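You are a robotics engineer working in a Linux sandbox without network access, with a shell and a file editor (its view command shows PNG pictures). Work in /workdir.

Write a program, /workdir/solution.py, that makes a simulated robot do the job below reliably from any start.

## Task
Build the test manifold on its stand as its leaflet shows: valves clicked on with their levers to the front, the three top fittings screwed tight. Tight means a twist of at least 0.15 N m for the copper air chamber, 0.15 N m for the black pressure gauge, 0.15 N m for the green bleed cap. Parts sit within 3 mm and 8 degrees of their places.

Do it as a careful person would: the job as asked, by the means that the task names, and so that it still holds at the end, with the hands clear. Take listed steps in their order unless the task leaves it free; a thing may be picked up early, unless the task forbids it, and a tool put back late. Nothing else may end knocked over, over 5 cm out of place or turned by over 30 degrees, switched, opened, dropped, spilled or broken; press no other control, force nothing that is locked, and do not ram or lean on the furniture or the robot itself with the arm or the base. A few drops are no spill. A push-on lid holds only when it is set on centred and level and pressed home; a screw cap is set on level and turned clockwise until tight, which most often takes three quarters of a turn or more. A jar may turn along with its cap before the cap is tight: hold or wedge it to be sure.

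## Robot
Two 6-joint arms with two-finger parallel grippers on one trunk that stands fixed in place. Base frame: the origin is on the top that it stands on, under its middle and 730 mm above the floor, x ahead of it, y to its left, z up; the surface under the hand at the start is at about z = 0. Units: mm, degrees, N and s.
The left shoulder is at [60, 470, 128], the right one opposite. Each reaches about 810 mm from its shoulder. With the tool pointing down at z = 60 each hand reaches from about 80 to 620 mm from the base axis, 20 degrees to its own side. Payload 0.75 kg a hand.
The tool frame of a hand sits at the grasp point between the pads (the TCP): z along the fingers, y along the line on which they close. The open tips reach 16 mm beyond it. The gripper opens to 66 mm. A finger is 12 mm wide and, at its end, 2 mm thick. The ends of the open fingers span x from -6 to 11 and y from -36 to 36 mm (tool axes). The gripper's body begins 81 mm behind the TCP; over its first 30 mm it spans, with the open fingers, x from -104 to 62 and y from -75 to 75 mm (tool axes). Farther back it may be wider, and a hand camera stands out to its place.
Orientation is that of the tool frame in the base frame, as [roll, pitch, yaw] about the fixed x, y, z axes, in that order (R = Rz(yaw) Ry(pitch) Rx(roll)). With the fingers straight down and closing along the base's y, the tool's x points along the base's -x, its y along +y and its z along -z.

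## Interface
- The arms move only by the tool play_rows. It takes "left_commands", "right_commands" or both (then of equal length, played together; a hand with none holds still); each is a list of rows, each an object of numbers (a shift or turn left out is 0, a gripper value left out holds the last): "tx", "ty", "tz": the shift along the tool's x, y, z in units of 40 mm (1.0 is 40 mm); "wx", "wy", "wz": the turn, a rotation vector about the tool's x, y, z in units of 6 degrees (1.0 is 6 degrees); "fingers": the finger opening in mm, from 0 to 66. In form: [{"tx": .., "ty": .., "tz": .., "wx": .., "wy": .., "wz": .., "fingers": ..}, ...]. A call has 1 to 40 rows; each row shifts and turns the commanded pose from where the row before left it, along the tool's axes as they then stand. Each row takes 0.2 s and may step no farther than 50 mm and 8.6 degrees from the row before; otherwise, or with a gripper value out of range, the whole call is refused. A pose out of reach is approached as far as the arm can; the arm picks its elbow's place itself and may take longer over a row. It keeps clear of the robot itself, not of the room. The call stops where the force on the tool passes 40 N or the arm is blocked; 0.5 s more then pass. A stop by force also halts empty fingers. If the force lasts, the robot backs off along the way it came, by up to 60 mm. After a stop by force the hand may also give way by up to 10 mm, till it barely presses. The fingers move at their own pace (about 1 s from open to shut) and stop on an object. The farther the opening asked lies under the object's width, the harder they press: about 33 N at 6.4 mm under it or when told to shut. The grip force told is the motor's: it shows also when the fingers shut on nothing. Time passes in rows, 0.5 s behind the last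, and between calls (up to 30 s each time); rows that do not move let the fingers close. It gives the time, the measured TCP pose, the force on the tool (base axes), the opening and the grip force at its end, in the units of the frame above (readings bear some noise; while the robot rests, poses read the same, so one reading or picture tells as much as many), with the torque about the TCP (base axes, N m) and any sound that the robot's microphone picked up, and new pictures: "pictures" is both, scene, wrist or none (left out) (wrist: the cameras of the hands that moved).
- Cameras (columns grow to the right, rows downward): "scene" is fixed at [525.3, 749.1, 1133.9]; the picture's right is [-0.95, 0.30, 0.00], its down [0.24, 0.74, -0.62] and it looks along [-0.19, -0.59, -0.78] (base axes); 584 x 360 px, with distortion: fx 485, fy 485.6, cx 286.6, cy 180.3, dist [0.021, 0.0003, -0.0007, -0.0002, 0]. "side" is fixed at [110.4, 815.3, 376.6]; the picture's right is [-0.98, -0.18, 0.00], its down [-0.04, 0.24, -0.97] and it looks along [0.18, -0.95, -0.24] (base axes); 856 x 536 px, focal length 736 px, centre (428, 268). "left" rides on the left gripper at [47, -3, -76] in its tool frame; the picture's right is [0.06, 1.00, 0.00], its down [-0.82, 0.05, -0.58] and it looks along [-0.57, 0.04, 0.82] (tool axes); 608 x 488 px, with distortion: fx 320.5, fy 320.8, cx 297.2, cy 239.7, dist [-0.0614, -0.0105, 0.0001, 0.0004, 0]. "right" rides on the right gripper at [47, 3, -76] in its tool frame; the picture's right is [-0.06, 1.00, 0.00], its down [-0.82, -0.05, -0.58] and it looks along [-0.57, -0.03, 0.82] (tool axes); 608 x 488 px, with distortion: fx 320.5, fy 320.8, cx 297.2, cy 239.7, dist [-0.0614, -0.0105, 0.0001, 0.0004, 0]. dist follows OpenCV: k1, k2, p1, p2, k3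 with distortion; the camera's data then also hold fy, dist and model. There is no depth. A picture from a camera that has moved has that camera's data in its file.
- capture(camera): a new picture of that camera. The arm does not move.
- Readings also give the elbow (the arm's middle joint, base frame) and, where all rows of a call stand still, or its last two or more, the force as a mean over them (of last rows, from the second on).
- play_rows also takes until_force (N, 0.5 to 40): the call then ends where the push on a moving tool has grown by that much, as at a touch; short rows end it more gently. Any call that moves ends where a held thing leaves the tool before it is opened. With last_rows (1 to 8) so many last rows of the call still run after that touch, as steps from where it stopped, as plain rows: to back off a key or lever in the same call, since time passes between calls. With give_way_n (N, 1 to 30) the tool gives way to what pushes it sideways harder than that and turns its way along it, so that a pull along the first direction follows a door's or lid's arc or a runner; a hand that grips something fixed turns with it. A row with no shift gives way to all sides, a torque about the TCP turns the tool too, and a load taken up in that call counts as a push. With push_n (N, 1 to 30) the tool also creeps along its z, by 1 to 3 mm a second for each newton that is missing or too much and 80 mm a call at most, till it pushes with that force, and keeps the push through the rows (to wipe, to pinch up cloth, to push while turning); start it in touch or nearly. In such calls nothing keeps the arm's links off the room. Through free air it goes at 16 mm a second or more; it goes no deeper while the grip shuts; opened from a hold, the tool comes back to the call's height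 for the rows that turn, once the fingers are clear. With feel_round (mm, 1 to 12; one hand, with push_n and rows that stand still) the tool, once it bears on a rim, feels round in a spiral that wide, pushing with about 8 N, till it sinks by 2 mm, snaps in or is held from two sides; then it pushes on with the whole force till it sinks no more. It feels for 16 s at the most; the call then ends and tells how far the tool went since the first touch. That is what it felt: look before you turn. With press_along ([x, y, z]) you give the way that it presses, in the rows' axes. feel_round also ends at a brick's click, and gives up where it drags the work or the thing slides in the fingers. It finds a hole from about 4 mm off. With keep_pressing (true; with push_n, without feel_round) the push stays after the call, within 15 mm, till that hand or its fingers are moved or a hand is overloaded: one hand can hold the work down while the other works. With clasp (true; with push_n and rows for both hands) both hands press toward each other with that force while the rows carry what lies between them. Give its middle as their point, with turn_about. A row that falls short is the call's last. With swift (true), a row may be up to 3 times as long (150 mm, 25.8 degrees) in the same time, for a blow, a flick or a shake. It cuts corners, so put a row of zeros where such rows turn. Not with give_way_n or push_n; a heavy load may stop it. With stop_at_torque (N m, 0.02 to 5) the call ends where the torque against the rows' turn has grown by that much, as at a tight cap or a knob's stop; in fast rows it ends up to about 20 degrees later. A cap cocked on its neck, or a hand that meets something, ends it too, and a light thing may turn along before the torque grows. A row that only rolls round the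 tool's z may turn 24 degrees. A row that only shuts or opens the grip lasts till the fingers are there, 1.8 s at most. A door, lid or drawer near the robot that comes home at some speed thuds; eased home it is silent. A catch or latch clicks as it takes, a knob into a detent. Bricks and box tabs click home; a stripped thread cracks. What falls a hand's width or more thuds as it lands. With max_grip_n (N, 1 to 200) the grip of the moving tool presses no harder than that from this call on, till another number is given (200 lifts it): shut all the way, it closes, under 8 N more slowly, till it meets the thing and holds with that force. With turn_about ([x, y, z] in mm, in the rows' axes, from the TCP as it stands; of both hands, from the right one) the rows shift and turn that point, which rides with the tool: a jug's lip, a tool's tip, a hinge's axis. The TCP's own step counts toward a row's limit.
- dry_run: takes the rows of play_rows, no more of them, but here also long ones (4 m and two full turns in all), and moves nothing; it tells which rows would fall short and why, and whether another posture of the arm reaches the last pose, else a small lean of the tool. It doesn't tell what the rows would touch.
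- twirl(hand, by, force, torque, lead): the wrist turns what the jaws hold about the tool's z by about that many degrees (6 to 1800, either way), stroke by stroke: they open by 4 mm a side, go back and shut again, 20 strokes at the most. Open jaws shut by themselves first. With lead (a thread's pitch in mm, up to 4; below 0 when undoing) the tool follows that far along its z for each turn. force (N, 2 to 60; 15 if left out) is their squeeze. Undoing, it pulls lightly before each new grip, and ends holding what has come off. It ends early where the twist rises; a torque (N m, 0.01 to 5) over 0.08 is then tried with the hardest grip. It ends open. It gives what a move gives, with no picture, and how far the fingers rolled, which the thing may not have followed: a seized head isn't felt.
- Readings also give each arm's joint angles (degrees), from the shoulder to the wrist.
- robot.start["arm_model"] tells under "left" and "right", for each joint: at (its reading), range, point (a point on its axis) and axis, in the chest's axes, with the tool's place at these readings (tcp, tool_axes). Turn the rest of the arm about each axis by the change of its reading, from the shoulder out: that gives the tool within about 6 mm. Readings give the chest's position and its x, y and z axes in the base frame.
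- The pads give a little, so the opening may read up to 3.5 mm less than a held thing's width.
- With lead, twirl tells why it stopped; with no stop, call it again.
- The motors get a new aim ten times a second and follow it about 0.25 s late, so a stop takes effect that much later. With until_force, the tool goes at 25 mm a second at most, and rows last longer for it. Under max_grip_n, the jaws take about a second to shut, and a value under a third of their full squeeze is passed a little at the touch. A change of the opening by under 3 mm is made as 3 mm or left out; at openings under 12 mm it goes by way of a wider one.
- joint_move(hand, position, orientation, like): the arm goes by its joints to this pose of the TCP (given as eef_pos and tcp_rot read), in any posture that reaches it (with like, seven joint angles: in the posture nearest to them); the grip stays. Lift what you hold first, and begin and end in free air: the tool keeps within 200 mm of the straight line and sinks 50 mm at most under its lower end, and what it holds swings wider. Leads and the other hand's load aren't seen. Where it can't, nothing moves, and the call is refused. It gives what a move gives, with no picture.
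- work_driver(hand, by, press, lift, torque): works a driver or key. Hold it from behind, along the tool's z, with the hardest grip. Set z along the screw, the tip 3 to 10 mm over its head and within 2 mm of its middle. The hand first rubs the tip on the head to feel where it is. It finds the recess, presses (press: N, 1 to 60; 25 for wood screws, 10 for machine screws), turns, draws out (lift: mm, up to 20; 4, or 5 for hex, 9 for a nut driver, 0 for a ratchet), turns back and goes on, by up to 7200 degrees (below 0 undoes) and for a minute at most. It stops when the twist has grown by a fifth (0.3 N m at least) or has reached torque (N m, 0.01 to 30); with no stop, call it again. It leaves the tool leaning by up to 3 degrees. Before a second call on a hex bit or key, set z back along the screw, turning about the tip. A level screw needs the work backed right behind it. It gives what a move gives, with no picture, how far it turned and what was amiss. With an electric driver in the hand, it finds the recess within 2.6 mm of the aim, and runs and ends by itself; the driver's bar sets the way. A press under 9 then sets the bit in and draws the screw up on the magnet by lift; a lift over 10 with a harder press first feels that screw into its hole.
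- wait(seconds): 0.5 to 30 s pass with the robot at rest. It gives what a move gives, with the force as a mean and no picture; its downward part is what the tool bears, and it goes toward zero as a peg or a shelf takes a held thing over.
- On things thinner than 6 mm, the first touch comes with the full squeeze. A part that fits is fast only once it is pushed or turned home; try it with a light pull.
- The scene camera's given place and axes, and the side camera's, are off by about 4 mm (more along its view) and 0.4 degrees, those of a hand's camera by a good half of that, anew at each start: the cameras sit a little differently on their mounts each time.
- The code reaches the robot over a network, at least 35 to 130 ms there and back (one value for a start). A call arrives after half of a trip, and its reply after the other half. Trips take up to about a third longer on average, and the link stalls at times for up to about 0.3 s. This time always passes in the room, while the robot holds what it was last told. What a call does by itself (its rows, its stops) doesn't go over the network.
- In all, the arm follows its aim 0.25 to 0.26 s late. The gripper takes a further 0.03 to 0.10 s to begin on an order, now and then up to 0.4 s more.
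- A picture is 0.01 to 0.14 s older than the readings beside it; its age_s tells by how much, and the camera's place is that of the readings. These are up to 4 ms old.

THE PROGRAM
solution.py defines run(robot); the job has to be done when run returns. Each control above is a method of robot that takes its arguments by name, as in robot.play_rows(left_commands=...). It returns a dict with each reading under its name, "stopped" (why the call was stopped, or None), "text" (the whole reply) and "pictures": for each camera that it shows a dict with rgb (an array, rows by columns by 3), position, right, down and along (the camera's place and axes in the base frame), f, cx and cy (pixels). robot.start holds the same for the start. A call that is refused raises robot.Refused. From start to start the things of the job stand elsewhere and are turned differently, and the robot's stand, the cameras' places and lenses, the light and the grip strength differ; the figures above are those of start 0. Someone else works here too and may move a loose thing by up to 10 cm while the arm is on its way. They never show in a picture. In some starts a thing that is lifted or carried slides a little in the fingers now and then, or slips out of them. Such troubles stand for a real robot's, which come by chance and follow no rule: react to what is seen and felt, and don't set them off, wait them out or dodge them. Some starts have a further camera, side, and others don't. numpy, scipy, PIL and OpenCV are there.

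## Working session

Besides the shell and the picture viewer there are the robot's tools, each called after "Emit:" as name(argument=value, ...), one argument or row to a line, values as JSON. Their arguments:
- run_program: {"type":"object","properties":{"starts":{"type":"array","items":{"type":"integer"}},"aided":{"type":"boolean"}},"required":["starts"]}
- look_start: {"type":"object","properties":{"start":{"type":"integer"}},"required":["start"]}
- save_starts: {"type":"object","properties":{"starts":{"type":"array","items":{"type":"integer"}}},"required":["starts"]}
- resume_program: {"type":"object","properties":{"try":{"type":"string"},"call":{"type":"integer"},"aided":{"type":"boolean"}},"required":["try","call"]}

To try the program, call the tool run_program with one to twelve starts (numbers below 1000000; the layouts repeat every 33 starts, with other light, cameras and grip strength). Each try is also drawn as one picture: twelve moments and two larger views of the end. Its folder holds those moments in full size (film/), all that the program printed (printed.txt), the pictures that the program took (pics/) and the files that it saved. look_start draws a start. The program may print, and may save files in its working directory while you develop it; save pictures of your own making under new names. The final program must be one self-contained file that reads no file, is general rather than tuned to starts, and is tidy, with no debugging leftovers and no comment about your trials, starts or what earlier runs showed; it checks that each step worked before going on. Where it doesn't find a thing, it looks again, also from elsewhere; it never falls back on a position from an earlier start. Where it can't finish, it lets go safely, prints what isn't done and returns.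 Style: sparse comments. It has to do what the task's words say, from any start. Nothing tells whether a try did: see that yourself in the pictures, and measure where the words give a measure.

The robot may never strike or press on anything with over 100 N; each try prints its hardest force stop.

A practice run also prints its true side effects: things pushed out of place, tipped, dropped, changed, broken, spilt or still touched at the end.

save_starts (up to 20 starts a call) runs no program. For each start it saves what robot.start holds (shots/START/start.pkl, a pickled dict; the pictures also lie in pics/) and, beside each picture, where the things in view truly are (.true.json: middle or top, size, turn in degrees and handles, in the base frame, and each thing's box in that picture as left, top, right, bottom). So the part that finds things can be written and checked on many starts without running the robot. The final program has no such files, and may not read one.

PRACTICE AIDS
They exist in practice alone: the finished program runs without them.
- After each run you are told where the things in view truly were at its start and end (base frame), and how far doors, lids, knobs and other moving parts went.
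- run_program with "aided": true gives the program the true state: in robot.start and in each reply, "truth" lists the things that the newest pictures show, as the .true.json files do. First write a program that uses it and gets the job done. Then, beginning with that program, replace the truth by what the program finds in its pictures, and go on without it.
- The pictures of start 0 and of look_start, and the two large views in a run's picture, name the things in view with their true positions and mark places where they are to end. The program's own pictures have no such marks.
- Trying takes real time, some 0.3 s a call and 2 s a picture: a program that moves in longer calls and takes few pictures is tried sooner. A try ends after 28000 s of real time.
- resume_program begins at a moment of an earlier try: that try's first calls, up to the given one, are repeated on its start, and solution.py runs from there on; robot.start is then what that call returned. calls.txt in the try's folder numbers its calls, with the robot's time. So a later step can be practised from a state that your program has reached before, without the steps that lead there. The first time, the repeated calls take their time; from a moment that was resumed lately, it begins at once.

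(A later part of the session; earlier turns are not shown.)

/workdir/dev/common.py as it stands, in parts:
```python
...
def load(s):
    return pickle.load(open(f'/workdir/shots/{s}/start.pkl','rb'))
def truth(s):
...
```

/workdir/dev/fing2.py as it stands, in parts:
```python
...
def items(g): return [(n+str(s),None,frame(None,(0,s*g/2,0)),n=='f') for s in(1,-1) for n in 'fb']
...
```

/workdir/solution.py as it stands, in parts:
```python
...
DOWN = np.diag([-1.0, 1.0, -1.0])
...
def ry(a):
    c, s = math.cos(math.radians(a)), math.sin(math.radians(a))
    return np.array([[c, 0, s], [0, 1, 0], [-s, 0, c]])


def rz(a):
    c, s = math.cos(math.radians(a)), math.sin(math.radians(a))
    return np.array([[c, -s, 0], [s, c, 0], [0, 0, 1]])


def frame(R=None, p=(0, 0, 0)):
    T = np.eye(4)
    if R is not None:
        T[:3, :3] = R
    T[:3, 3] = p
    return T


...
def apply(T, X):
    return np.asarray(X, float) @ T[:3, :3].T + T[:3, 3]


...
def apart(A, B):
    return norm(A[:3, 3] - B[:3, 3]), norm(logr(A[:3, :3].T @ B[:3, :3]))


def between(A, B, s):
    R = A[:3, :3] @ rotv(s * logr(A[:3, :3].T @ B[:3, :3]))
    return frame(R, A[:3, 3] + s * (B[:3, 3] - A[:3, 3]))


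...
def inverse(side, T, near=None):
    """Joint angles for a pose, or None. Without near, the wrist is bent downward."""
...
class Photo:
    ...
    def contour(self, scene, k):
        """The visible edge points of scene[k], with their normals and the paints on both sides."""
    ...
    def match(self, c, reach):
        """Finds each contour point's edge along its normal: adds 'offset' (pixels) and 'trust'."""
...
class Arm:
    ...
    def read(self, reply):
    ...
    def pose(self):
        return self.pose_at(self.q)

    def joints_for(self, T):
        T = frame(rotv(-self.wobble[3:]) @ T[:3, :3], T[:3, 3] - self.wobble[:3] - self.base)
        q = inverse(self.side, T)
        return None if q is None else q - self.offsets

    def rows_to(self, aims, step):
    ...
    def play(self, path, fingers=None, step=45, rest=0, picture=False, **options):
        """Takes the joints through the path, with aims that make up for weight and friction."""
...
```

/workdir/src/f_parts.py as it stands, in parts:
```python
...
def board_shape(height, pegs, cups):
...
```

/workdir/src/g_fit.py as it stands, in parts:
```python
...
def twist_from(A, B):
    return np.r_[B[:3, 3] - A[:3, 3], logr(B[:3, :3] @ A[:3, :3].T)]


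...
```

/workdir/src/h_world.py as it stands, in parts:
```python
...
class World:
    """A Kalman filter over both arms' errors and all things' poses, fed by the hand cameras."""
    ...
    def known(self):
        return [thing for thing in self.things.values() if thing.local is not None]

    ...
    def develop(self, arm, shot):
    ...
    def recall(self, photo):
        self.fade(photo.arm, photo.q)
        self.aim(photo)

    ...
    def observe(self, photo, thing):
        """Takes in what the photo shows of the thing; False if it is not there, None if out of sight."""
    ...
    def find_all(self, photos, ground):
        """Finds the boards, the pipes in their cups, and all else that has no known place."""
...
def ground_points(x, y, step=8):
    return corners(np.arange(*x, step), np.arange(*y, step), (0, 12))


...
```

```bash
cd /workdir; cat src/g_fit.py src/h_world.py; cat dev/replay.py dev/t.py dev/common.py dev/lib.py dev/exp_survey.py
```

```text
# ---------------------------------------------------------------- fitting shapes to pictures

RNG = np.random.default_rng(1)


def moved(T, twist):
    """T shifted, and turned about its own origin, by one twist or by each of many."""
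    twist = np.asarray(twist, float)
    out = np.tile(T, twist.shape[:-1] + (1, 1))
    out[..., :3, :3] = Rotation.from_rotvec(twist[..., 3:], degrees=True).as_matrix() @ T[:3, :3]
    out[..., :3, 3] += twist[..., :3]
    return out


def twist_from(A, B):
    return np.r_[B[:3, 3] - A[:3, 3], logr(B[:3, :3] @ A[:3, :3].T)]


def spread(*sigmas):
    return np.diag(np.repeat(np.square(sigmas, dtype=float), 6 // len(sigmas)))


def draws(cov, n):
    return RNG.standard_normal((n, 6)) @ np.linalg.cholesky(cov + 1e-6 * np.eye(6)).T


def evidence(kind, photos, poses):
    return sum(np.array(kind.evidence(photo, poses)) for photo in photos)


def polish(kind, photos, T, cov, scales=(1, 0.7, 0.5, 0.35, 0.25)):
    """Moves a pose at random towards the best match of paints."""
    for scale in scales:
        twists = np.vstack([np.zeros(6), draws(cov * scale ** 2, 90)])
        best = np.argsort(-evidence(kind, photos, moved(T, twists))[0])
        options = moved(T, [twists[best[0]], twists[best[:4]].mean(0), twists[best[:12]].mean(0)])
        scores = evidence(kind, photos, options)[0]
        T = options[scores.argmax()]
    return T, scores.max()


class Fit:
    """A shape's pose fitted to the edges in pictures, and how sharply and how well they fix it."""

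    def __init__(self, shape, photos, start, mean, cov, reaches, others=()):
        prior, T = np.linalg.inv(cov + 1e-4 * np.eye(6)), start
        for reach in reaches:
            self.info, self.pull, self.agreed, self.points = np.zeros((6, 6)), np.zeros(6), 0.0, 0.0
            for photo in photos:
                self.add(photo, [(shape, T)] + photo.screens + list(others), reach)
            step = np.linalg.solve(self.info + prior, self.pull + prior @ twist_from(T, mean))
            T, self.pull = moved(T, step), self.pull - self.info @ step
        self.pose, self.share = T, self.agreed / max(self.points, 1.0)
        error = twist_from(mean, T)
        self.surprise = math.sqrt(error @ prior @ error)

    def add(self, photo, scene, reach):
        T = scene[0][1]
        c = photo.match(photo.contour(scene, 0), reach)
        if len(c['X']) < 3:
            return
        X = apply(T, c['X'])
        G = photo.gradient(X, c['normal'])[0]
        J = np.hstack([G, np.radians(np.cross(X - T[:3, 3], G))])
        grain = np.maximum(0.8, 0.35 * np.linalg.norm(G, axis=1))
        scale = np.maximum(grain, reach / 2.5)
        w = c['weight'] * c['trust'] * np.where(c['plain'], 0.3, 1) / (1 + (c['offset'] / scale) ** 2) ** 2 / scale ** 2
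        self.info += J.T @ (J * w[:, None])
        self.pull += J.T @ (w * c['offset'])
        counted = c['weight'] * ~c['plain']
        self.agreed += counted @ ((np.abs(c['offset']) < 1.6 * grain) & (c['trust'] > 0.3))
        self.points += counted.sum()


def seeds(kind, photos, places, count):
    """The places at which the kind's own paints show best."""
    total, seen = np.zeros((2, len(places)))
    for photo in photos:
        cells = photo.cells_at(apply(inv(photo.pose), places))
        total += EVIDENCE[cells[:, None], kind.keys].max(1)
        seen += cells != BLANK
    score = total / (seen + 1)
    best = np.argsort(-score)[:40 * count]
    best = best[score[best] > 0.1]
    boxes = np.floor(places[best, :2] / 50).astype(int) @ (1000, 1)
    rank = np.array([(boxes[:k] == box).sum() for k, box in enumerate(boxes)])
    return places[best[np.argsort(rank, kind='stable')[:count]]] if len(best) else places[:0]


def candidates(kind, photos, ground, count=6):
    """Poses in which a kind may rest on or just over the given ground points, the best first."""
    scored = []
    for height in np.unique(kind.rests[:, 2, 3]):
        ways = kind.rests[kind.rests[:, 2, 3] == height]
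        places = seeds(kind, photos, ground + height * EZ, min(400, 6000 // len(ways)))
        poses = np.repeat(ways, len(places), 0)
        poses[:, :3, 3] = np.tile(places, (len(ways), 1))
        scored += list(zip(evidence(kind, photos, poses)[0], poses)) if len(poses) else []
    chosen = []
    for score, T in sorted(scored, key=lambda pair: -pair[0])[:1500]:
        beside = [U for U in chosen if norm(U[:2, 3] - T[:2, 3]) < 22]
        if score > 0 and len(chosen) < count and len(beside) < 3 and all(apart(T, U)[1] > 60 for U in beside):
            chosen.append(T)
    cov = spread(3.5, 3.5, 3.5, *[min(12, 400 / kind.shape.radius)] * 3)
    return sorted((polish(kind, photos, T, cov) for T in chosen), key=lambda pair: -pair[1])


def find_board(photos, region, height, pegs, cups):
    """The pose of a peg board, from its pegs' light tops and the pipes in its cups."""
    x, y = np.arange(region[0] - 150, region[1] + 150, 2.0), np.arange(region[2] - 150, region[3] + 150, 2.0)
    flat = np.stack(np.meshgrid(x, y, [0]), -1)[:, :, 0]
    tops, copper, seen = np.zeros((3,) + flat.shape[:2])
    for photo in photos:
        P, Q = (apply(inv(photo.pose), flat + z * EZ) for z in (height, 70))
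        cells = photo.cells_at(P)
        grey = np.log(photo.colours(photo.to_pixels(P))[..., 1] + 4)
        near = (cells != BLANK) * (P[..., 2] < 450) * (EVIDENCE[cells, WOOD] > -0.7)
        light = cv2.GaussianBlur(grey, (0, 0), 1.2) - cv2.medianBlur((grey * 40).astype(np.uint8), 15) / 40
        tops, seen = tops + near * np.clip(light / 0.3, -1, 1), seen + near
        copper += np.maximum(EVIDENCE[photo.cells_at(Q), COPPER], 0)
    maps = [cv2.GaussianBlur(m, (0, 0), 1.2) for m in (tops / (seen + 0.7), copper / (copper.max() + 1))]
    best = (0, None)
    for yaw in np.arange(-40, 41):
        total = sum(np.roll(m, -np.rint((rz(yaw)[:2, :2] @ spot)[::-1] / 2).astype(int), (0, 1))
                    for m, spots in zip(maps, (pegs, cups)) for spot in spots)[75:-75, 75:-75]
        j, i = np.unravel_index(total.argmax(), total.shape)
        if total[j, i] > best[0]:
            best = total[j, i], frame(rz(yaw), flat[j + 75, i + 75])
    trace('board', best[0], None)
    return best[1] if best[0] > 1.2 else None

# ---------------------------------------------------------------- what is known

ARM_DOUBT = np.r_[1.0, 0.3, 0.3, 3.0, 2.5, 3.0, 5, 5, 3, [0.4] * 3, [0.2] * 3]
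WOBBLE = spread(0.45, 0.12)
MODEL_ERROR = spread(0.2, 0.3)


def carry(R, origin, point):
    """Takes a twist about origin, in axes R, to the same about point in base axes."""
    return np.block([[R, np.radians(np.cross(R.T, point - origin)).T], [np.zeros((3, 3)), R]])


class Thing:
    def __init__(self, name, kind, slot):
        self.name, self.kind, self.slot = name, kind, slice(slot, slot + 6)
        self.local, self.holder = None, None

    @property
    def pose(self):
        return self.local if self.holder is None else self.holder.pose @ self.local


class World:
    """A Kalman filter over both arms' errors and all things' poses, fed by the hand cameras."""

    def __init__(self, robot):
        self.robot, self.kinds = robot, make_kinds()
        self.arms = {side: Arm(robot, side) for side in SHOULDER}
        self.slots = {'left': 0, 'right': 21}
        names = ['stand', 'pipe 1', 'pipe 2', 'pipe 3', 'header', 'red', 'yellow', 'blue',
                 'chamber', 'gauge', 'cap', 'sleeve 1', 'sleeve 2']
        self.things = {name: Thing(name, self.kinds[name.split()[0]], 42 + 6 * k) for k, name in enumerate(names)}
        self.stand = self.things['stand']
        self.cov = np.zeros((42 + 6 * len(names),) * 2)
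        self.wood, self.last_q, self.boards = {}, {}, []
        for side, arm in self.arms.items():
            k = self.slots[side]
            self.cov[k:k + 15, k:k + 15] = np.diag(ARM_DOUBT ** 2)
            self.cov[k + 15:k + 21, k + 15:k + 21] = WOBBLE
            self.last_q[side] = arm.q
            self.find_mount(arm, robot.start['pictures'][side])
        self.put(self.stand, frame(None, (340, -145, 0)), spread(30, 45, 0.01, 0.01, 0.01, 2))

    def find_mount(self, arm, shot):
        """Where the camera sits on the hand, from the fingers' edges."""
        photo, shape = Photo(shot), Shape()
        self.wood[arm.side] = photo.wood
        photo.pose = inv(arm.pose) @ photo.told
        for k in (1, -1):
            shift = k * arm.gap / 2 * EY - photo.pose[:3, 3]
            shape.block(FINGER * (1, k, 1) + shift, DARK).rod(3, 26, 15, HIDDEN, (20, 0, -53) + shift, k * EY)
            shape.block(corners((-25, 24), (3 * k, 26 * k), (-75, -46)) + shift, HIDDEN)
        T = frame(None, photo.pose[:3, 3])
        fit = Fit(shape.done(), [photo], T, T, spread(2, 0.25), (14, 14, 10, 8, 6, 4, 3, 3))
        arm.mount = T @ inv(fit.pose) @ photo.pose

    def other(self, arm):
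        return self.arms['left' if arm.side == 'right' else 'right']

    def known(self):
        return [thing for thing in self.things.values() if thing.local is not None]

    def put(self, thing, local, cov, holder=None):
        thing.local, thing.holder = local, holder
        self.cov[thing.slot], self.cov[:, thing.slot] = 0, 0
        self.cov[thing.slot, thing.slot] = cov

    def loosen(self, thing, cov):
        self.cov[thing.slot, thing.slot] += cov

    def tool_rates(self, arm, q, point):
        T, axes, points = chain(arm.side, q + arm.offsets)
        A, k = np.zeros((6, len(self.cov))), self.slots[arm.side]
        A[:, k:k + 6] = np.vstack([np.radians(np.cross(axes, point - points - arm.base)).T, axes.T])
        A[:3, k + 6:k + 9] = np.eye(3)
        A[:, k + 15:k + 21] = carry(np.eye(3), T[:3, 3], point)
        return A

    def rates(self, photo, thing):
        """How the thing's pose, seen from the photo's camera, moves with each unknown."""
        arm, point = photo.arm, thing.pose[:3, 3]
        A, k = -self.tool_rates(arm, photo.q, point), self.slots[arm.side]
        A[:, k + 9:k + 15] = -carry(arm.pose_at(photo.q)[:3, :3], photo.pose[:3, 3], point)
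        if thing.holder is None:
            A[:, thing.slot] = np.eye(6)
        else:
            A += self.tool_rates(thing.holder, thing.holder.q, point)
            A[:, thing.slot] = carry(thing.holder.pose[:3, :3], point, point)
        return A

    def correct(self, step):
        for side, arm in self.arms.items():
            d = step[self.slots[side]:]
            arm.offsets, arm.base, arm.wobble = arm.offsets + d[:6], arm.base + d[6:9], arm.wobble + d[15:21]
            arm.mount = moved(arm.mount, d[9:15])
        for thing in self.known():
            thing.local = moved(thing.local, step[thing.slot])

    def fade(self, arm, q):
        """The part of an arm's error that no model holds fades as the arm moves away."""
        keep = math.exp(-norm(q - self.last_q[arm.side]) / 25)
        s = slice(self.slots[arm.side] + 15, self.slots[arm.side] + 21)
        arm.wobble, self.last_q[arm.side] = arm.wobble * keep, q
        self.cov[s] *= keep
        self.cov[:, s] *= keep
        self.cov[s, s] += (1 - keep ** 2) * WOBBLE

    def develop(self, arm, shot):
        photo = Photo(shot, level=self.wood[arm.side])
        other = self.other(arm)
        photo.arm, photo.q, photo.gap = arm, arm.q, arm.gap
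        photo.beside = other.q, other.gap
        self.fade(other, other.q)
        self.recall(photo)
        for shape, T in photo.screens:
            photo.blank_out(shape, T, photo.map)
        photo.left = photo.map.copy()
        return photo

    def recall(self, photo):
        self.fade(photo.arm, photo.q)
        self.aim(photo)

    def aim(self, photo):
        """Sets the photo's camera, and the hands that hide things from it, by the present estimate."""
        own, far = photo.arm.pose_at(photo.q), self.other(photo.arm).pose_at(photo.beside[0])
        photo.pose = own @ photo.arm.mount
        photo.screens = [(shape, T @ frame(None, k * gap / 2 * EY)) for k, shape in FINGER_SCREENS.items()
                         for T, gap in ((own, photo.gap), (far, photo.beside[1]))] + [(HAND_SCREEN, far)]

    def around(self, thing, T):
        scene = [(t.kind.shape, t.pose) for t in self.known() if t is not thing] + self.boards
        return [(shape, U) for shape, U in scene if norm(U[:3, 3] - T[:3, 3]) < 150 + shape.radius]

    def in_view(self, photo, thing):
        """The share of a thing that a photo should show."""
        X = apply(inv(photo.pose) @ thing.pose, thing.kind.shape.cloud[::3])
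        return float((photo.cells_at(X, photo.map) != BLANK).mean())

    def measure(self, photo, thing):
        """Fits the thing in the photo, near to where it is expected."""
        A, kind, mean = self.rates(photo, thing), thing.kind, thing.pose
        cov = A @ self.cov @ A.T + MODEL_ERROR
        doubt = math.sqrt(np.trace(cov[:3, :3]) + np.trace(cov[3:, 3:]) * (kind.shape.radius / 100) ** 2)
        pixels = doubt * photo.f[0] / max(norm(mean[:3, 3] - photo.pose[:3, 3]), 100)
        starts = [mean]
        if pixels > 7:
            poses = moved(mean, draws(cov, 2000 if pixels > 30 else 400))
            near = np.linalg.inv(np.linalg.inv(cov) + np.linalg.inv(spread(8, 8)))
            starts = [polish(kind, [photo], poses[kind.evidence(photo, poses)[0].argmax()], near)[0], mean]
        reaches = (10, 7, 5, 4, 3, 3) if pixels > 3.5 else (5, 4, 3, 3)
        fits = [Fit(kind.shape, [photo], T, mean, cov, reaches, self.around(thing, mean)) for T in starts]
        return max(fits, key=lambda fit: fit.agreed * fit.share / (1 + fit.surprise / 20))

    def absorb(self, photo, thing, fit):
        blunt = np.linalg.inv(np.eye(6) + fit.info @ MODEL_ERROR)
        info, pull = blunt @ fit.info, blunt @ fit.pull
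        camera, total = photo.pose, np.zeros(len(self.cov))
        for _ in range(3):
            back = camera @ inv(photo.pose)
            A = np.kron(np.eye(2), back[:3, :3]) @ self.rates(photo, thing)
            gain = self.cov @ A.T @ np.linalg.inv(np.eye(6) + info @ A @ self.cov @ A.T)
            step = gain @ (pull - info @ (twist_from(fit.pose, back @ thing.pose) - A @ total))
            self.correct(step - total)
            self.aim(photo)
            total = step
        self.cov -= gain @ info @ A @ self.cov
        self.cov = (self.cov + self.cov.T) / 2

    def observe(self, photo, thing):
        """Takes in what the photo shows of the thing; False if it is not there, None if out of sight."""
        if self.in_view(photo, thing) < 0.3:
            return None
        fit = self.measure(photo, thing)
        trace('observe', thing.name, fit)
        if fit.points < 12:
            return None
        if fit.share < 0.45 or fit.surprise > 6:
            return False
        self.absorb(photo, thing, fit)
        return True

    def judge(self, thing, photos, T):
        kind = thing.kind
        views = sorted(photos, key=lambda photo: -kind.evidence(photo, T[None])[1][0])[:4]
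        fit = Fit(kind.shape, views, T, T, spread(6, 15), (7, 5, 4, 3, 3), self.around(thing, T))
        score, seen = evidence(kind, photos, fit.pose[None])[:, 0]
        fit.paint, fit.merit = score / max(seen, 1), score * fit.share ** 0.5
        trace('find', thing.name, fit)
        return fit

    def find(self, thing, photos, ground):
        """Searches the photos for a thing whose place is not known."""
        kind = thing.kind
        fits = [self.judge(thing, photos, T) for T, _ in candidates(kind, photos, ground)[:3]]
        if not fits:
            return False
        twins = max(fits, key=lambda fit: fit.merit).pose @ kind.twins[1:]
        for k in np.argsort(-evidence(kind, photos, twins)[0])[:3 if len(twins) > 8 else 1]:
            fits.append(self.judge(thing, photos, polish(kind, photos, twins[k], spread(2, 6), (1, 0.5))[0]))
        best = max(fits, key=lambda fit: fit.merit * (fit.paint > 0.4 and fit.share > 0.5))
        trace('best', thing.name, best)
        if best.paint <= 0.4 or best.share <= 0.5:
            return False
        self.put(thing, best.pose, 4 * np.linalg.inv(best.info + np.linalg.inv(spread(3, 8))) + spread(1.5, 2))
        return True

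    def find_boards(self, photos):
        found = [(board, find_board(photos, *board)) for board in BOARDS]
        self.boards = [(board_shape(*board[1:]), T) for board, T in found if T is not None]
        return [T @ frame(None, (x, y, 62)) for board, T in found if T is not None for x, y in board[3]]

    def find_all(self, photos, ground):
        """Finds the boards, the pipes in their cups, and all else that has no known place."""
        cups = self.find_boards(photos)
        lost = [thing for thing in self.things.values() if thing.local is None]
        for thing in self.known():
            self.explain(thing, photos)
        for thing in lost:
            while cups and thing.local is None and thing.name.startswith('pipe'):
                fit = self.judge(thing, photos, cups[0])
                if fit.paint > 0.3:
                    self.put(thing, cups[0], spread(2, 2, 0.4, 1, 1, 1))
                cups.pop(0)
            if thing.local is not None or self.find(thing, photos, ground):
                self.explain(thing, photos)

    def explain(self, thing, photos):
        if thing is not self.stand:
            for photo in photos:
                photo.blank_out(thing.kind.shape, thing.pose, photo.left)


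def ground_points(x, y, step=8):
    return corners(np.arange(*x, step), np.arange(*y, step), (0, 12))


def trace(*a):
    pass
from lib import *
import time
SS=[0,4,7,12,13,14,19,22,24,26,27,31]
class Fake:
    def __init__(s,st): s.start=st
def survey(s):
    st,L=pickle.load(open(glob.glob(f'/workdir/runs/*_start{s}/log.pkl')[0] if 0 else f'/workdir/runs/009_start{s}/log.pkl','rb'))
    return st,L
def show(w,ph,things,k=1):
    im=up(np.clip(ph.soft/256*125/np.exp(ph.wood[2]),0,255).astype(np.uint8),k)
    sc=[(t.kind.shape,t.pose) for t in things]+w.boards
    for i in range(len(things)):
        c=ph.match(ph.contour(sc+ph.screens,i),3)
        for u,o,t in zip(c['uv'],c['offset'],c['trust']):
            cv2.circle(im,tuple(int(x) for x in((u+.5)*k-.5)*16),12,(0,255,0) if t>.3 and abs(o)<1.3 else (255,0,255) if t>.3 else (0,255,255),-1,cv2.LINE_AA,4)
    return im
from parts_dims import NM
def true_list(s):
    import re
    return truth(s)
def cmp(w,s):
    o=[];A=[];B=[]
    for t in w.known():
        c=apply(t.pose,(6.4,0,0) if t.name in('red','yellow','blue') else (0,0,0))
        tt=min((x['centre'] for x in truth(s) if NM.get(x['name'])==t.name.split()[0]),key=lambda x:norm(x-c),default=None)
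        if tt is not None and norm(tt-c)<15: A.append(c);B.append(tt)
    A,B=np.array(A),np.array(B,float);M=cv2.estimateAffinePartial2D(A[:,:2].copy(),B[:,:2].copy(),method=cv2.LMEDS)[0]
    G=frame(rz(np.degrees(np.arctan2(M[1,0],M[0,0]))));G[:2,3]=np.median(B-apply(G,A),0)[:2];w.gauge=G
    for t in w.things.values():
        if t.name=='stand': continue
        if t.local is None: o.append(t.name+':MISSING');continue
        c=apply(G@t.pose,(6.4,0,0) if t.name in('red','yellow','blue') else (0,0,0))
        tt=min((x for x in truth(s) if NM.get(x['name'])==t.name.split()[0]),key=lambda x:norm(x['centre']-c),default=None)
        if tt is None: o.append(t.name+':?');continue
        tilt=angle(t.pose[:3,2],EZ);d=abs(tilt-tt['tilt'])
        if t.name.split()[0] in('pipe','sleeve'): d=min(d,abs(180-tilt-tt['tilt']))
        e=norm(tt['centre']-c)
        o.append('%s:%.1f/%.0f%s'%(t.name[:3],e,d,'!!' if e>3 or d>5 else ''))
    return ' '.join(o)
def full(s):
    st,L=survey(s);w=World(Fake(st));P=[]
    for h,q0,aim,r in L:
        for a in w.arms.values(): a.read(r)
        ph=w.develop(w.arms[h],r['pictures'][h]);w.observe(ph,w.stand);P.append(ph)
    for ph in P: w.recall(ph)
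    w.find_all(P,ground_points((30,620),(-580,340)))
    for ph in P:
        w.recall(ph)
        for t in w.known():
            if t is not w.stand: w.observe(ph,t)
    return w,P,L
from replay import *
import lib,sys
out=[];obs=[]
def tr(a,n,f):
    if a=='best': out.append('%s %.2f/%.2f'%(n[:3],f.share,f.paint))
    if a=='board': out.append('B%.1f'%n)
    if a=='observe' and f.points>12: obs.append((f.share,f.surprise))
lib.trace=tr
for s in map(int,sys.argv[1:]):
    t0=time.time();out.clear();obs.clear();w,P,L=full(s)
    print(s,'%.0fs'%(time.time()-t0),cmp(w,s));print('    ',*out,[(w.gauge@T)[:2,3].round().tolist() for _,T in w.boards],np.percentile([o[0] for o in obs],[2,10,50]),np.percentile([o[1] for o in obs],[50,98]))
import pickle, json, numpy as np, cv2, glob, os
def load(s):
    return pickle.load(open(f'/workdir/shots/{s}/start.pkl','rb'))
def truth(s):
    T={}
    out=[]
    for f in sorted(glob.glob(f'/workdir/shots/{s}/pics/*.true.json')):
        for t in json.load(open(f))['things']:
            k=(t['name'],tuple(t['centre']))
            if k not in T:
                T[k]=t; out.append(t)
    return out
def save(name,rgb):
    cv2.imwrite('/workdir/v/'+name+'.png',cv2.cvtColor(np.ascontiguousarray(rgb),cv2.COLOR_RGB2BGR))
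def up(rgb,k):
    return cv2.resize(rgb,None,fx=k,fy=k,interpolation=cv2.INTER_CUBIC)
def mosaic(ims,n):
    h=max(i.shape[0] for i in ims); w=max(i.shape[1] for i in ims)
    r=(len(ims)+n-1)//n
    M=np.zeros((h*r,w*n,3),np.uint8)
    for k,i in enumerate(ims):
        M[k//n*h:k//n*h+i.shape[0],k%n*w:k%n*w+i.shape[1]]=i
    return M
from scipy.spatial.transform import Rotation as Rot
np.set_printoptions(suppress=True,precision=2,linewidth=200)
def camK(p):
    K=np.array([[p['f'],0,p['cx']],[0,p.get('fy',p['f']),p['cy']],[0,0,1.]])
    return K,np.array(p.get('dist',np.zeros(5)),float)
def camT(p):
    return np.array([p['right'],p['down'],p['along']],float).T,np.array(p['position'],float)
def proj(p,X,T=None):
    R,t=T if T is not None else camT(p)
    Y=(np.asarray(X,float)-t)@R
    K,d=camK(p)
    z=np.maximum(Y[...,2],1e-3)
    x=Y[...,0]/z;y=Y[...,1]/z;r2=np.minimum(x*x+y*y,2.5)
    k=1+d[0]*r2+d[1]*r2*r2
    return np.stack([K[0,0]*(x*k+2*d[2]*x*y+d[3]*(r2+2*x*x))+K[0,2],K[1,1]*(y*k+d[2]*(r2+2*y*y)+2*d[3]*x*y)+K[1,2]],-1)
def warp(p,o,u,v,w,h,T=None):
    I,J=np.meshgrid(np.arange(w),np.arange(h))
    X=np.array(o,float)+I[...,None]*np.array(u,float)+J[...,None]*np.array(v,float)
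    m=proj(p,X,T).astype(np.float32)
    return cv2.remap(p['rgb'],m[...,0],m[...,1],cv2.INTER_CUBIC)
def calpics(s):
    st,L=pickle.load(open(f'/workdir/runs/005_start{s}/log.pkl','rb'))
    return [(h,r,r['pictures'][h],q1-q0) for h,q0,q1,r in L if h!='scene' and r.get('pictures') and h in r['pictures']]
import glob as _g
from common import *
for _f in sorted(_g.glob('/workdir/src/[a-y]_*.py')): exec(compile(open(_f).read(),_f,'exec'))
PAL=np.array([(120,90,60),(200,160,0),(255,110,30),(255,0,0),(255,255,0),(0,60,255),(0,200,0),(0,0,0),(255,255,255),(90,140,170),(255,0,255),(128,128,128),(60,0,60)],np.float32)
def classes(ph): return (ODDS[ph.cells(ph.soft)]@PAL).astype(np.uint8)
def readT(r,h): return frame(Rot.from_euler('xyz',r[h+'_tcp_rot'],degrees=True).as_matrix(),r[h+'_eef_pos'])
def overlay(ph,scene,k=2,ks=None,reach=3,gain=None):
    im=up(np.clip(ph.rgb*(gain or 125/np.exp(ph.wood[2])),0,255).astype(np.uint8),k)
    for i in (range(len(scene)) if ks is None else ks):
        c=ph.match(ph.contour(scene,i),reach)
        for u,o,t in zip(c['uv'],c['offset'],c['trust']):
            cv2.circle(im,tuple(int(x) for x in((u+.5)*k-.5)*16),14,(0,255,0) if t>.3 and abs(o)<1.2 else (255,0,255) if t>.3 else (0,255,255),-1,cv2.LINE_AA,4)
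    return im
import pickle
SURVEY = {
    'right': [(310, -145, 260, 0, 0), (350, -250, 240, -60, -15), (150, -250, 240, 30, -15), (200, -100, 240, 120, -15),
              (330, -250, 230, 90, 0), (250, -350, 240, 150, -15), (350, -450, 240, 90, -15), (450, -450, 240, 60, -15), (250, -350, 240, 30, -15), (300, -450, 260, 0, 0)],
    'left': [(280, 0, 240, -75, 15), (250, 50, 240, 0, -15), (150, 150, 240, 0, -15), (300, 250, 240, -90, -15),
             (350, 200, 240, -150, -15), (380, 50, 230, -120, 15), (450, 350, 240, -60, -15), (330, 200, 260, 0, 0)]}
def run(robot):
    log=[]
    arms={s:Arm(robot,s) for s in SHOULDER}
    for s in ('right','left'):
        a=arms[s]
        P=[frame(rz(yaw)@ry(-tilt)@DOWN,(x,y,z)) for x,y,z,yaw,tilt in SURVEY[s]]
        r=robot.joint_move(hand=s,position=list(map(float,r[s+'_eef_pos'] if s=='left' else robot.start[s+'_eef_pos'])),orientation=[180,0,180],like=list(robot.start[s+'_joint angles']))
        a.aim=inverse(s,frame(DOWN,last[s+'_eef_pos'] if s=='left' else robot.start[s+'_eef_pos']));a.read(r)
        for T in P:
            q0=a.q;r=a.play([a.joints_for(T)],rest=1,picture=True);last=r
            if r['stopped'] or 'reach' in r['text']: print(r['text'])
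            log.append((s,q0,a.aim,r))
    pickle.dump((robot.start,log),open('log.pkl','wb'))
```

```bash
cd /workdir; cat > dev/t2.py <<'E'
from common import *
for s in range(33):
    T=truth(s);o=[]
    st=[t for t in T if 'stand' in t['name'] and 'leaf' not in t['name']]
    lf=[t for t in T if 'leaf' in t['name'] or 'sheet' in t['name']]
    if s==0:
        for t in T: print(t['name'],t.get('centre'),t.get('size'),t.get('turn'),t.get('tilt'))
    print(s,[np.round(t['centre'][:2]).tolist() for t in st[:1]],[(np.round(t['centre']).tolist(),round(t['turn'])) for t in lf[:1]],[(t['name'][:6],np.round(t['centre'][:2]).tolist()) for t in T if t['centre'][0]>480 and t not in lf and t['centre'][1]<260])
E
cd dev; python t2.py; head -30 ../runs/009_start0/calls.txt | cut -c1-200 | head -8
```

```text
copper pipe [498.0, 239.0, 62.0] [16.0, 16.0, 100.0] None 0
copper pipe [443.0, 230.0, 62.0] [16.0, 16.0, 100.0] None 0
copper pipe [388.0, 221.0, 62.0] [16.0, 16.0, 100.0] None 0
foam pipe sleeve [174.0, 25.0, 27.0] [34.0, 34.0, 54.0] None 0
foam pipe sleeve [325.0, 137.0, 39.0] [34.0, 34.0, 54.0] None 0
brass header [332.0, -225.0, 44.0] [200.0, 27.0, 64.0] None 0
red shut-off valve [381.0, 143.0, 26.0] [32.0, 45.0, 70.0] None 90
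yellow shut-off valve [174.0, 132.0, 14.0] [32.0, 45.0, 70.0] None 90
blue shut-off valve [495.0, 155.0, 47.0] [32.0, 45.0, 70.0] None 0
copper air chamber [561.0, -380.0, 14.0] [27.0, 27.0, 77.0] None 90
black pressure gauge [430.0, -406.0, 19.0] [50.0, 50.0, 38.0] None 0
green bleed cap [186.0, -380.0, 14.0] [30.0, 30.0, 28.0] None 0
pipe peg board [391.0, 181.0, 15.0] [150.0, 290.0, 30.0] None 0
fittings peg board [333.0, -322.0, 11.0] [150.0, 290.0, 21.0] None 0
blue touch-up pot [355.0, 375.0, 24.0] [50.0, 50.0, 47.0] None 0
owners label [470.0, 385.0, 75.0] [76.0, 114.0, 0.0] None 0
0 [] [] [('copper', [498.0, 239.0]), ('blue s', [495.0, 155.0]), ('copper', [561.0, -380.0])]
1 [] [] [('copper', [485.0, 135.0]), ('foam p', [498.0, 218.0]), ('blue s', [535.0, 30.0]), ('copper', [505.0, -382.0])]
2 [] [] []
3 [] [] [('copper', [490.0, 120.0]), ('foam p', [488.0, -67.0]), ('blue s', [482.0, 37.0]), ('copper', [523.0, -125.0]), ('green ', [496.0, -431.0])]
4 [] [] [('copper', [487.0, 110.0])]
5 [] [] [('black ', [488.0, -510.0])]
6 [] [] [('copper', [512.0, 182.0]), ('blue s', [486.0, 103.0]), ('green ', [510.0, -330.0])]
1 0.8 s joint_move
2 1.8 s play_rows
3 4.2 s play_rows
4 7.4 s play_rows
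5 10.6 s play_rows
6 12.3 s play_rows
7 14.7 s play_rows
8 17.1 s play_rowsTraceback (most recent call last):
  File "/workdir/dev/t2.py", line 8, in <module>
    print(s,[np.round(t['centre'][:2]).tolist() for t in st[:1]],[(np.round(t['centre']).tolist(),round(t['turn'])) for t in lf[:1]],[(t['name'][:6],np.round(t['centre'][:2]).tolist()) for t in T if t['centre'][0]>480 and t not in lf and t['centre'][1]<260])
                                                                                                        ~^^^^^^^^
KeyError: 'turn'
```

View /workdir/start0/pics/000_side.png

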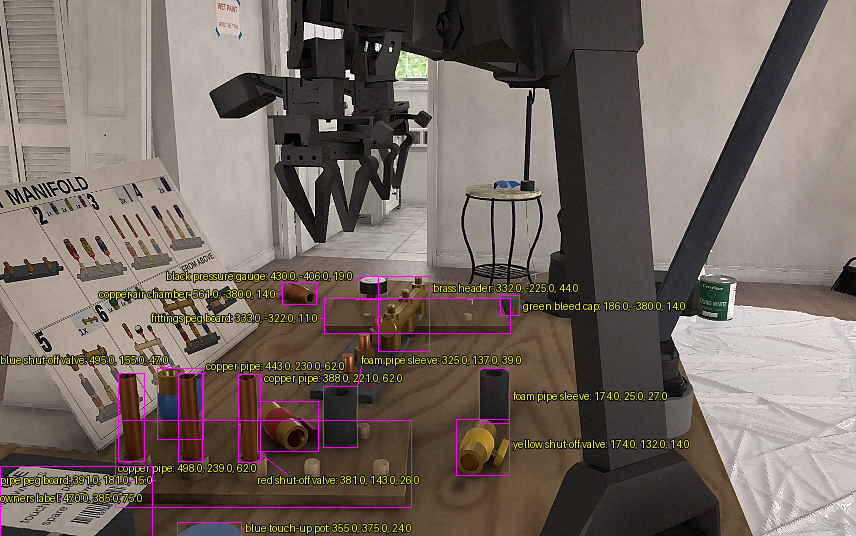

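```bash
cd /workdir/dev; cat > t2.py <<'E'
from common import *
import collections
C=collections.defaultdict(list)
for s in range(40):
    T=truth(s)
    for t in T: C[t['name']].append((s,t))
for n,L in C.items():
    if any(k in n for k in('pipe','valve','header','chamber','gauge','cap')): continue
    P=np.array([t['centre'] for s,t in L]);print(n,len(L),P.min(0),P.max(0),L[0][1].get('size'))
for n,L in C.items():
    if 'leaf' in n: print([(s,t['centre'][:2]) for s,t in L],L[0][1])
E
python t2.py
```

```text
fittings peg board 21 [ 291. -460.   11.] [ 378. -312.   11.] [150.0, 290.0, 21.0]
blue touch-up pot 36 [305. 275.  24.] [355. 375.  24.] [50.0, 50.0, 47.0]
owners label 37 [420. 285.  75.] [470. 385.  75.] [76.0, 114.0, 0.0]
label feeder 3 [446. 335.  38.] [446. 385.  38.] [120.0, 118.0, 75.0]
green touch-up pot 2 [305. 465.  24.] [305. 465.  24.] [50.0, 50.0, 47.0]
red key box 18 [260. 275.  15.] [260. 375.  15.] [42.0, 70.0, 30.0]
leaflet 5 [ 566. -185.  133.] [664.  25. 133.] [420.0, 193.0, 265.0]
[(7, [664.0, -90.0]), (8, [657.0, -154.0]), (15, [566.0, 25.0]), (37, [642.0, -182.0]), (38, [612.0, -185.0])] {'name': 'leaflet', 'centre': [664.0, -90.0, 133.0], 'size': [420.0, 193.0, 265.0], 'yaw': -90.0, 'tilt': 0, 'foot_top_z': [0.0, 265.0], 'box': [-21, 286, 349, 560]}
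```

```bash
cd /workdir/dev; cat > harness.py <<'E'

# ======== dev harness
import pickle, glob, time, os, sys
np.set_printoptions(suppress=True,precision=2,linewidth=200)
LOG=open('log.txt','w')
def log(*a):
    print(*[np.round(x,2) if isinstance(x,(np.ndarray,float)) else x for x in a],file=LOG,flush=True)
class Rec:
    def __init__(s,robot): s.r=robot;s.start=robot.start;s.Refused=robot.Refused;s.n=0;s.last=robot.start;s.calls=[]
    def __getattr__(s,name):
        f=getattr(s.r,name)
        def g(**k):
            r=f(**k);s.n+=1
            if 'time' in r: s.last=r
            s.calls.append((name,k,{a:b for a,b in r.items() if a not in('pictures','truth')}))
            return r
        return g
    def dump(s): pickle.dump(s.calls,open('calls.pkl','wb'))
def checkpoint(w,tag):
    r=w.robot
    st={'n':r.n,'key':(r.last['time'],r.last['left_joint angles'],r.last['right_joint angles']),'cov':w.cov,'wood':w.wood,'last_q':w.last_q,
        'boards':[T for _,T in w.boards],'arms':{s:{k:v for k,v in a.__dict__.items() if k!='robot'} for s,a in w.arms.items()},
        'things':{n:(t.local,t.holder and t.holder.side) for n,t in w.things.items()}}
    pickle.dump(st,open('ck_%s_%d.pkl'%(tag,r.n),'wb'));log('checkpoint',tag,r.n,r.last['time']);r.dump()
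def restore(robot):
    s=robot.start;start=os.getcwd().split('start')[-1]
    best=min(((abs(st['key'][0]-s['time'])+np.abs(np.subtract(st['key'][2],s['right_joint angles'])).sum()+np.abs(np.subtract(st['key'][1],s['left_joint angles'])).sum(),f,st) for f in glob.glob('/workdir/runs/*_start%s/ck_*.pkl'%start) for st in [pickle.load(open(f,'rb'))]),key=lambda x:x[0])
    st=best[2];log('restored',best[:2]);robot.n=st['n']
    World.find_mount=lambda *a:None
    w=World(robot);w.cov,w.wood,w.last_q=st['cov'],st['wood'],st['last_q']
    w.boards=[(board_shape(*b[1:]),T) for b,T in zip(BOARDS,st['boards'])]
    for k,a in w.arms.items(): a.__dict__.update(st['arms'][k])
    for n,(l,h) in st['things'].items(): w.things[n].local,w.things[n].holder=l,h and w.arms[h]
    return w
def draw(w,ph,name,k=1):
    im=cv2.resize(np.clip(ph.soft/256*125/np.exp(ph.wood[2]),0,255).astype(np.uint8),None,fx=k,fy=k,interpolation=cv2.INTER_CUBIC)
    ts=w.known();sc=[(t.kind.shape,t.pose) for t in ts]+w.boards
    for i in range(len(ts)):
        c=ph.match(ph.contour(sc+ph.screens,i),3)
        for u,o,t in zip(c['uv'],c['offset'],c['trust']):
            cv2.circle(im,tuple(int(x) for x in((u+.5)*k-.5)*16),12,(0,255,0) if t>.3 and abs(o)<1.3 else (255,0,255) if t>.3 else (0,255,255),-1,cv2.LINE_AA,4)
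    cv2.imwrite(name+'.png',im[...,::-1])
SURVEY = {
    'right': [(310, -145, 260, 0, 0), (350, -250, 240, -60, -15), (150, -250, 240, 30, -15), (200, -100, 240, 120, -15),
              (330, -250, 230, 90, 0), (250, -350, 240, 150, -15), (350, -450, 240, 90, -15), (450, -450, 240, 60, -15), (250, -350, 240, 30, -15), (300, -400, 260, 0, 0)],
    'left': [(280, 0, 240, -75, 15), (250, 50, 240, 0, -15), (150, 150, 240, 0, -15), (300, 250, 240, -90, -15),
             (350, 200, 240, -150, -15), (380, 50, 230, -120, 15), (450, 350, 240, -60, -15), (330, 250, 260, 0, 0)]}
def boot(robot):
    robot=Rec(robot)
    if robot.start['time']>0.5: return restore(robot)
    w=World(robot);P=[]
    for s in ('right','left'):
        a=w.arms[s];p=robot.last[s+'_eef_pos']
        r=robot.joint_move(hand=s,position=list(map(float,p)),orientation=[180,0,180],like=list(robot.start[s+'_joint angles']))
        a.aim=inverse(s,frame(DOWN,p));a.read(r)
        for x,y,z,yaw,tilt in SURVEY[s]:
            r=a.play([a.joints_for(frame(rz(yaw)@ry(-tilt)@DOWN,(x,y,z)))],rest=1,picture=True)
            for b in w.arms.values(): b.read(r)
            ph=w.develop(a,r['pictures'][s]);w.observe(ph,w.stand);P.append(ph)
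    for ph in P: w.recall(ph)
    w.find_all(P,ground_points((30,620),(-580,340)))
    for ph in P:
        w.recall(ph)
        for t in w.known():
            if t is not w.stand: w.observe(ph,t)
    for t in w.things.values(): log(t.name,t.local is not None and t.pose[:3,3],t.local is not None and t.pose[:3,2])
    checkpoint(w,'survey')
    return w
def snap(w,a,things,name=None):
    r=a.play([],rest=1,picture=True);ph=w.develop(a,r['pictures'][a.side])
    o=[w.observe(ph,t) for t in things];log('snap',[t.name for t in things],o)
    if name: draw(w,ph,name)
    return ph
def line(a,T,n=None):
    A=a.pose;d,r=apart(A,T);n=n or max(1,int(d/15+r/8+0.5))
    return [a.joints_for(between(A,T,s)) for s in np.linspace(0,1,n+1)[1:]]
E
cat > exp_stiff.py <<'E'
def run(robot):
    w=boot(robot);a=w.arms['right'];rb=w.robot
    G=lambda z:frame(rz(0)@DOWN,apply(w.stand.pose,(0,0,z)))
    a.play([a.joints_for(G(240))]);a.play(line(a,G(150)),fingers=30);snap(w,a,[w.stand])
    a.play(line(a,G(75)),step=20);log('err',twist_from(a.pose,G(75)));snap(w,a,[w.stand],'a')
    a.play(line(a,G(52)),step=10);log('err',twist_from(a.pose,G(52)));snap(w,a,[w.stand],'b')
    a.play([],fingers=0,rest=2);log('gap',a.gap,a.grip);snap(w,a,[w.stand],'c')
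    checkpoint(w,'stub')
    D=[];a0=a.aim.copy()
    for j in range(6):
        for m in (1,2,0,-1,-2,0):
            aim=a0.copy();aim[j]+=m*[1.5,0.6,0.8,1.5,1.5,2][j]
            rows=a.rows_to([aim],10)+[{},{}];r=rb.play_rows(right_commands=rows,pictures='none');a.aim=aim;a.read(r)
            D.append((aim,a.q,a.force,a.torque,r['text']));log(j,m,aim-a0,a.q-a0,a.force,a.torque,r['stopped'])
    pickle.dump(D,open('stiff.pkl','wb'));log(r['text'])
    a.play([],fingers=30,rest=2);a.play(line(a,G(150)),step=20);rb.dump()
E
cat > mk.sh <<'E'
#!/bin/bash
cd /workdir; cat src/[a-y]_*.py dev/harness.py dev/$1.py > solution.py; python -m py_compile solution.py
E
chmod +x mk.sh; ./mk.sh exp_stiff
```

```text
(no output)
```

Emit:
run_program(
  starts=[4,14],
)

```text
start 4: the program ran to its end; ended at 137 s after 67 calls; force stops 0; side effects: none; picture: runs/010_start4/film.png
truly, at the start (base frame, mm): copper pipe middle [487.0, 110.0, 62.0], turned -86.0 degrees; copper pipe middle [431.0, 105.0, 62.0], turned -86.0 degrees; copper pipe middle [376.0, 101.0, 62.0], turned -86.0 degrees; foam pipe sleeve middle [176.0, -192.0, 27.0], turned -20.0 degrees; foam pipe sleeve middle [450.0, -142.0, 16.0], turned -94.0 degrees; brass header middle [408.0, -454.0, 44.0], turned -178.0 degrees; red shut-off valve middle [402.0, 21.0, 47.0], turned -86.0 degrees; yellow shut-off valve middle [207.0, 29.0, 19.0], turned 137.0 degrees; blue shut-off valve middle [477.0, 27.0, 47.0], turned -86.0 degrees; copper air chamber middle [265.0, -261.0, 14.0], turned -19.0 degrees; black pressure gauge middle [242.0, -198.0, 19.0], turned -123.0 degrees; green bleed cap middle [439.0, -210.0, 14.0], turned 101.0 degrees; pipe peg board middle [376.0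, 61.0, 15.0], turned -86.0 degrees; fittings peg board middle [348.0, -445.0, 11.0], turned -82.0 degrees; blue touch-up pot middle [355.0, 275.0, 24.0], turned -90.0 degrees; owners label middle [470.0, 285.0, 75.0], turned -90.0 degrees
truly, at the end (base frame, mm): copper pipe middle [487.0, 110.0, 62.0], turned -86.0 degrees; copper pipe middle [431.0, 105.0, 62.0], turned -86.0 degrees; copper pipe middle [376.0, 101.0, 62.0], turned -86.0 degrees; foam pipe sleeve middle [176.0, -192.0, 27.0], turned -20.0 degrees; foam pipe sleeve middle [450.0, -142.0, 16.0], turned -94.0 degrees; brass header middle [408.0, -454.0, 44.0], turned -178.0 degrees; red shut-off valve middle [402.0, 21.0, 47.0], turned -86.0 degrees; yellow shut-off valve middle [207.0, 29.0, 19.0], turned 137.0 degrees; blue shut-off valve middle [477.0, 27.0, 47.0], turned -86.0 degrees; copper air chamber middle [265.0, -261.0, 14.0], turned -19.0 degrees; black pressure gauge middle [242.0, -198.0, 19.0], turned -123.0 degrees; green bleed cap middle [439.0, -210.0, 14.0], turned 101.0 degrees; owners label middle [470.0, 285.0, 75.0], turned -90.0 degrees; blue touch-up pot middle [355.0, 275.0, 24.0], turned -90.0 degrees; red key box middle [260.0, 275.0, 15.0], turned -87.0 degrees; green touch-up pot middle [355.0, 365.0, 24.0], turned -90.0 degrees

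start 14: the program ran to its end; ended at 132 s after 67 calls; force stops 0; side effects: none; picture: runs/010_start14/film.png
truly, at the start (base frame, mm): copper pipe middle [476.0, 149.0, 62.0], turned -98.0 degrees; copper pipe middle [420.0, 157.0, 62.0], turned -98.0 degrees; copper pipe middle [365.0, 165.0, 62.0], turned -98.0 degrees; foam pipe sleeve middle [430.0, 259.0, 27.0], turned 11.0 degrees; foam pipe sleeve middle [189.0, 143.0, 27.0], turned -117.0 degrees; brass header middle [258.0, -326.0, 44.0], turned 52.0 degrees; red shut-off valve middle [373.0, 81.0, 47.0], turned -98.0 degrees; yellow shut-off valve middle [310.0, 99.0, 26.0], turned 96.0 degrees; blue shut-off valve middle [448.0, 70.0, 47.0], turned -98.0 degrees; copper air chamber middle [232.0, -110.0, 14.0], turned -70.0 degrees; black pressure gauge middle [420.0, -147.0, 21.0], turned 144.0 degrees; green bleed cap middle [534.0, -212.0, 14.0], turned 145.0 degrees; pipe peg board middle [356.0, 126.0, 15.0], turned -98.0 degrees; owners label middle [470.0, 385.0, 75.0], turned -90.0 degrees; blue touch-up pot middle [355.0, 375.0, 24.0], turned -90.0 degrees; red key box middle [260.0, 375.0, 15.0], turned -87.0 degrees
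truly, at the end (base frame, mm): copper pipe middle [476.0, 149.0, 62.0], turned -98.0 degrees; copper pipe middle [420.0, 157.0, 62.0], turned -98.0 degrees; copper pipe middle [365.0, 165.0, 62.0], turned -98.0 degrees; foam pipe sleeve middle [430.0, 259.0, 27.0], turned 11.0 degrees; foam pipe sleeve middle [189.0, 143.0, 27.0], turned -117.0 degrees; brass header middle [258.0, -326.0, 44.0], turned 52.0 degrees; red shut-off valve middle [373.0, 81.0, 47.0], turned -98.0 degrees; yellow shut-off valve middle [310.0, 99.0, 26.0], turned 96.0 degrees; blue shut-off valve middle [448.0, 70.0, 47.0], turned -98.0 degrees; copper air chamber middle [232.0, -110.0, 14.0], turned -70.0 degrees; black pressure gauge middle [420.0, -147.0, 21.0], turned 144.0 degrees; green bleed cap middle [534.0, -212.0, 14.0], turned 145.0 degrees; pipe peg board middle [356.0, 126.0, 15.0], turned -98.0 degrees; blue touch-up pot middle [355.0, 375.0, 24.0], turned -90.0 degrees; owners label middle [470.0, 385.0, 75.0], turned -90.0 degrees; red key box middle [260.0, 375.0, 15.0], turned -87.0 degrees
```

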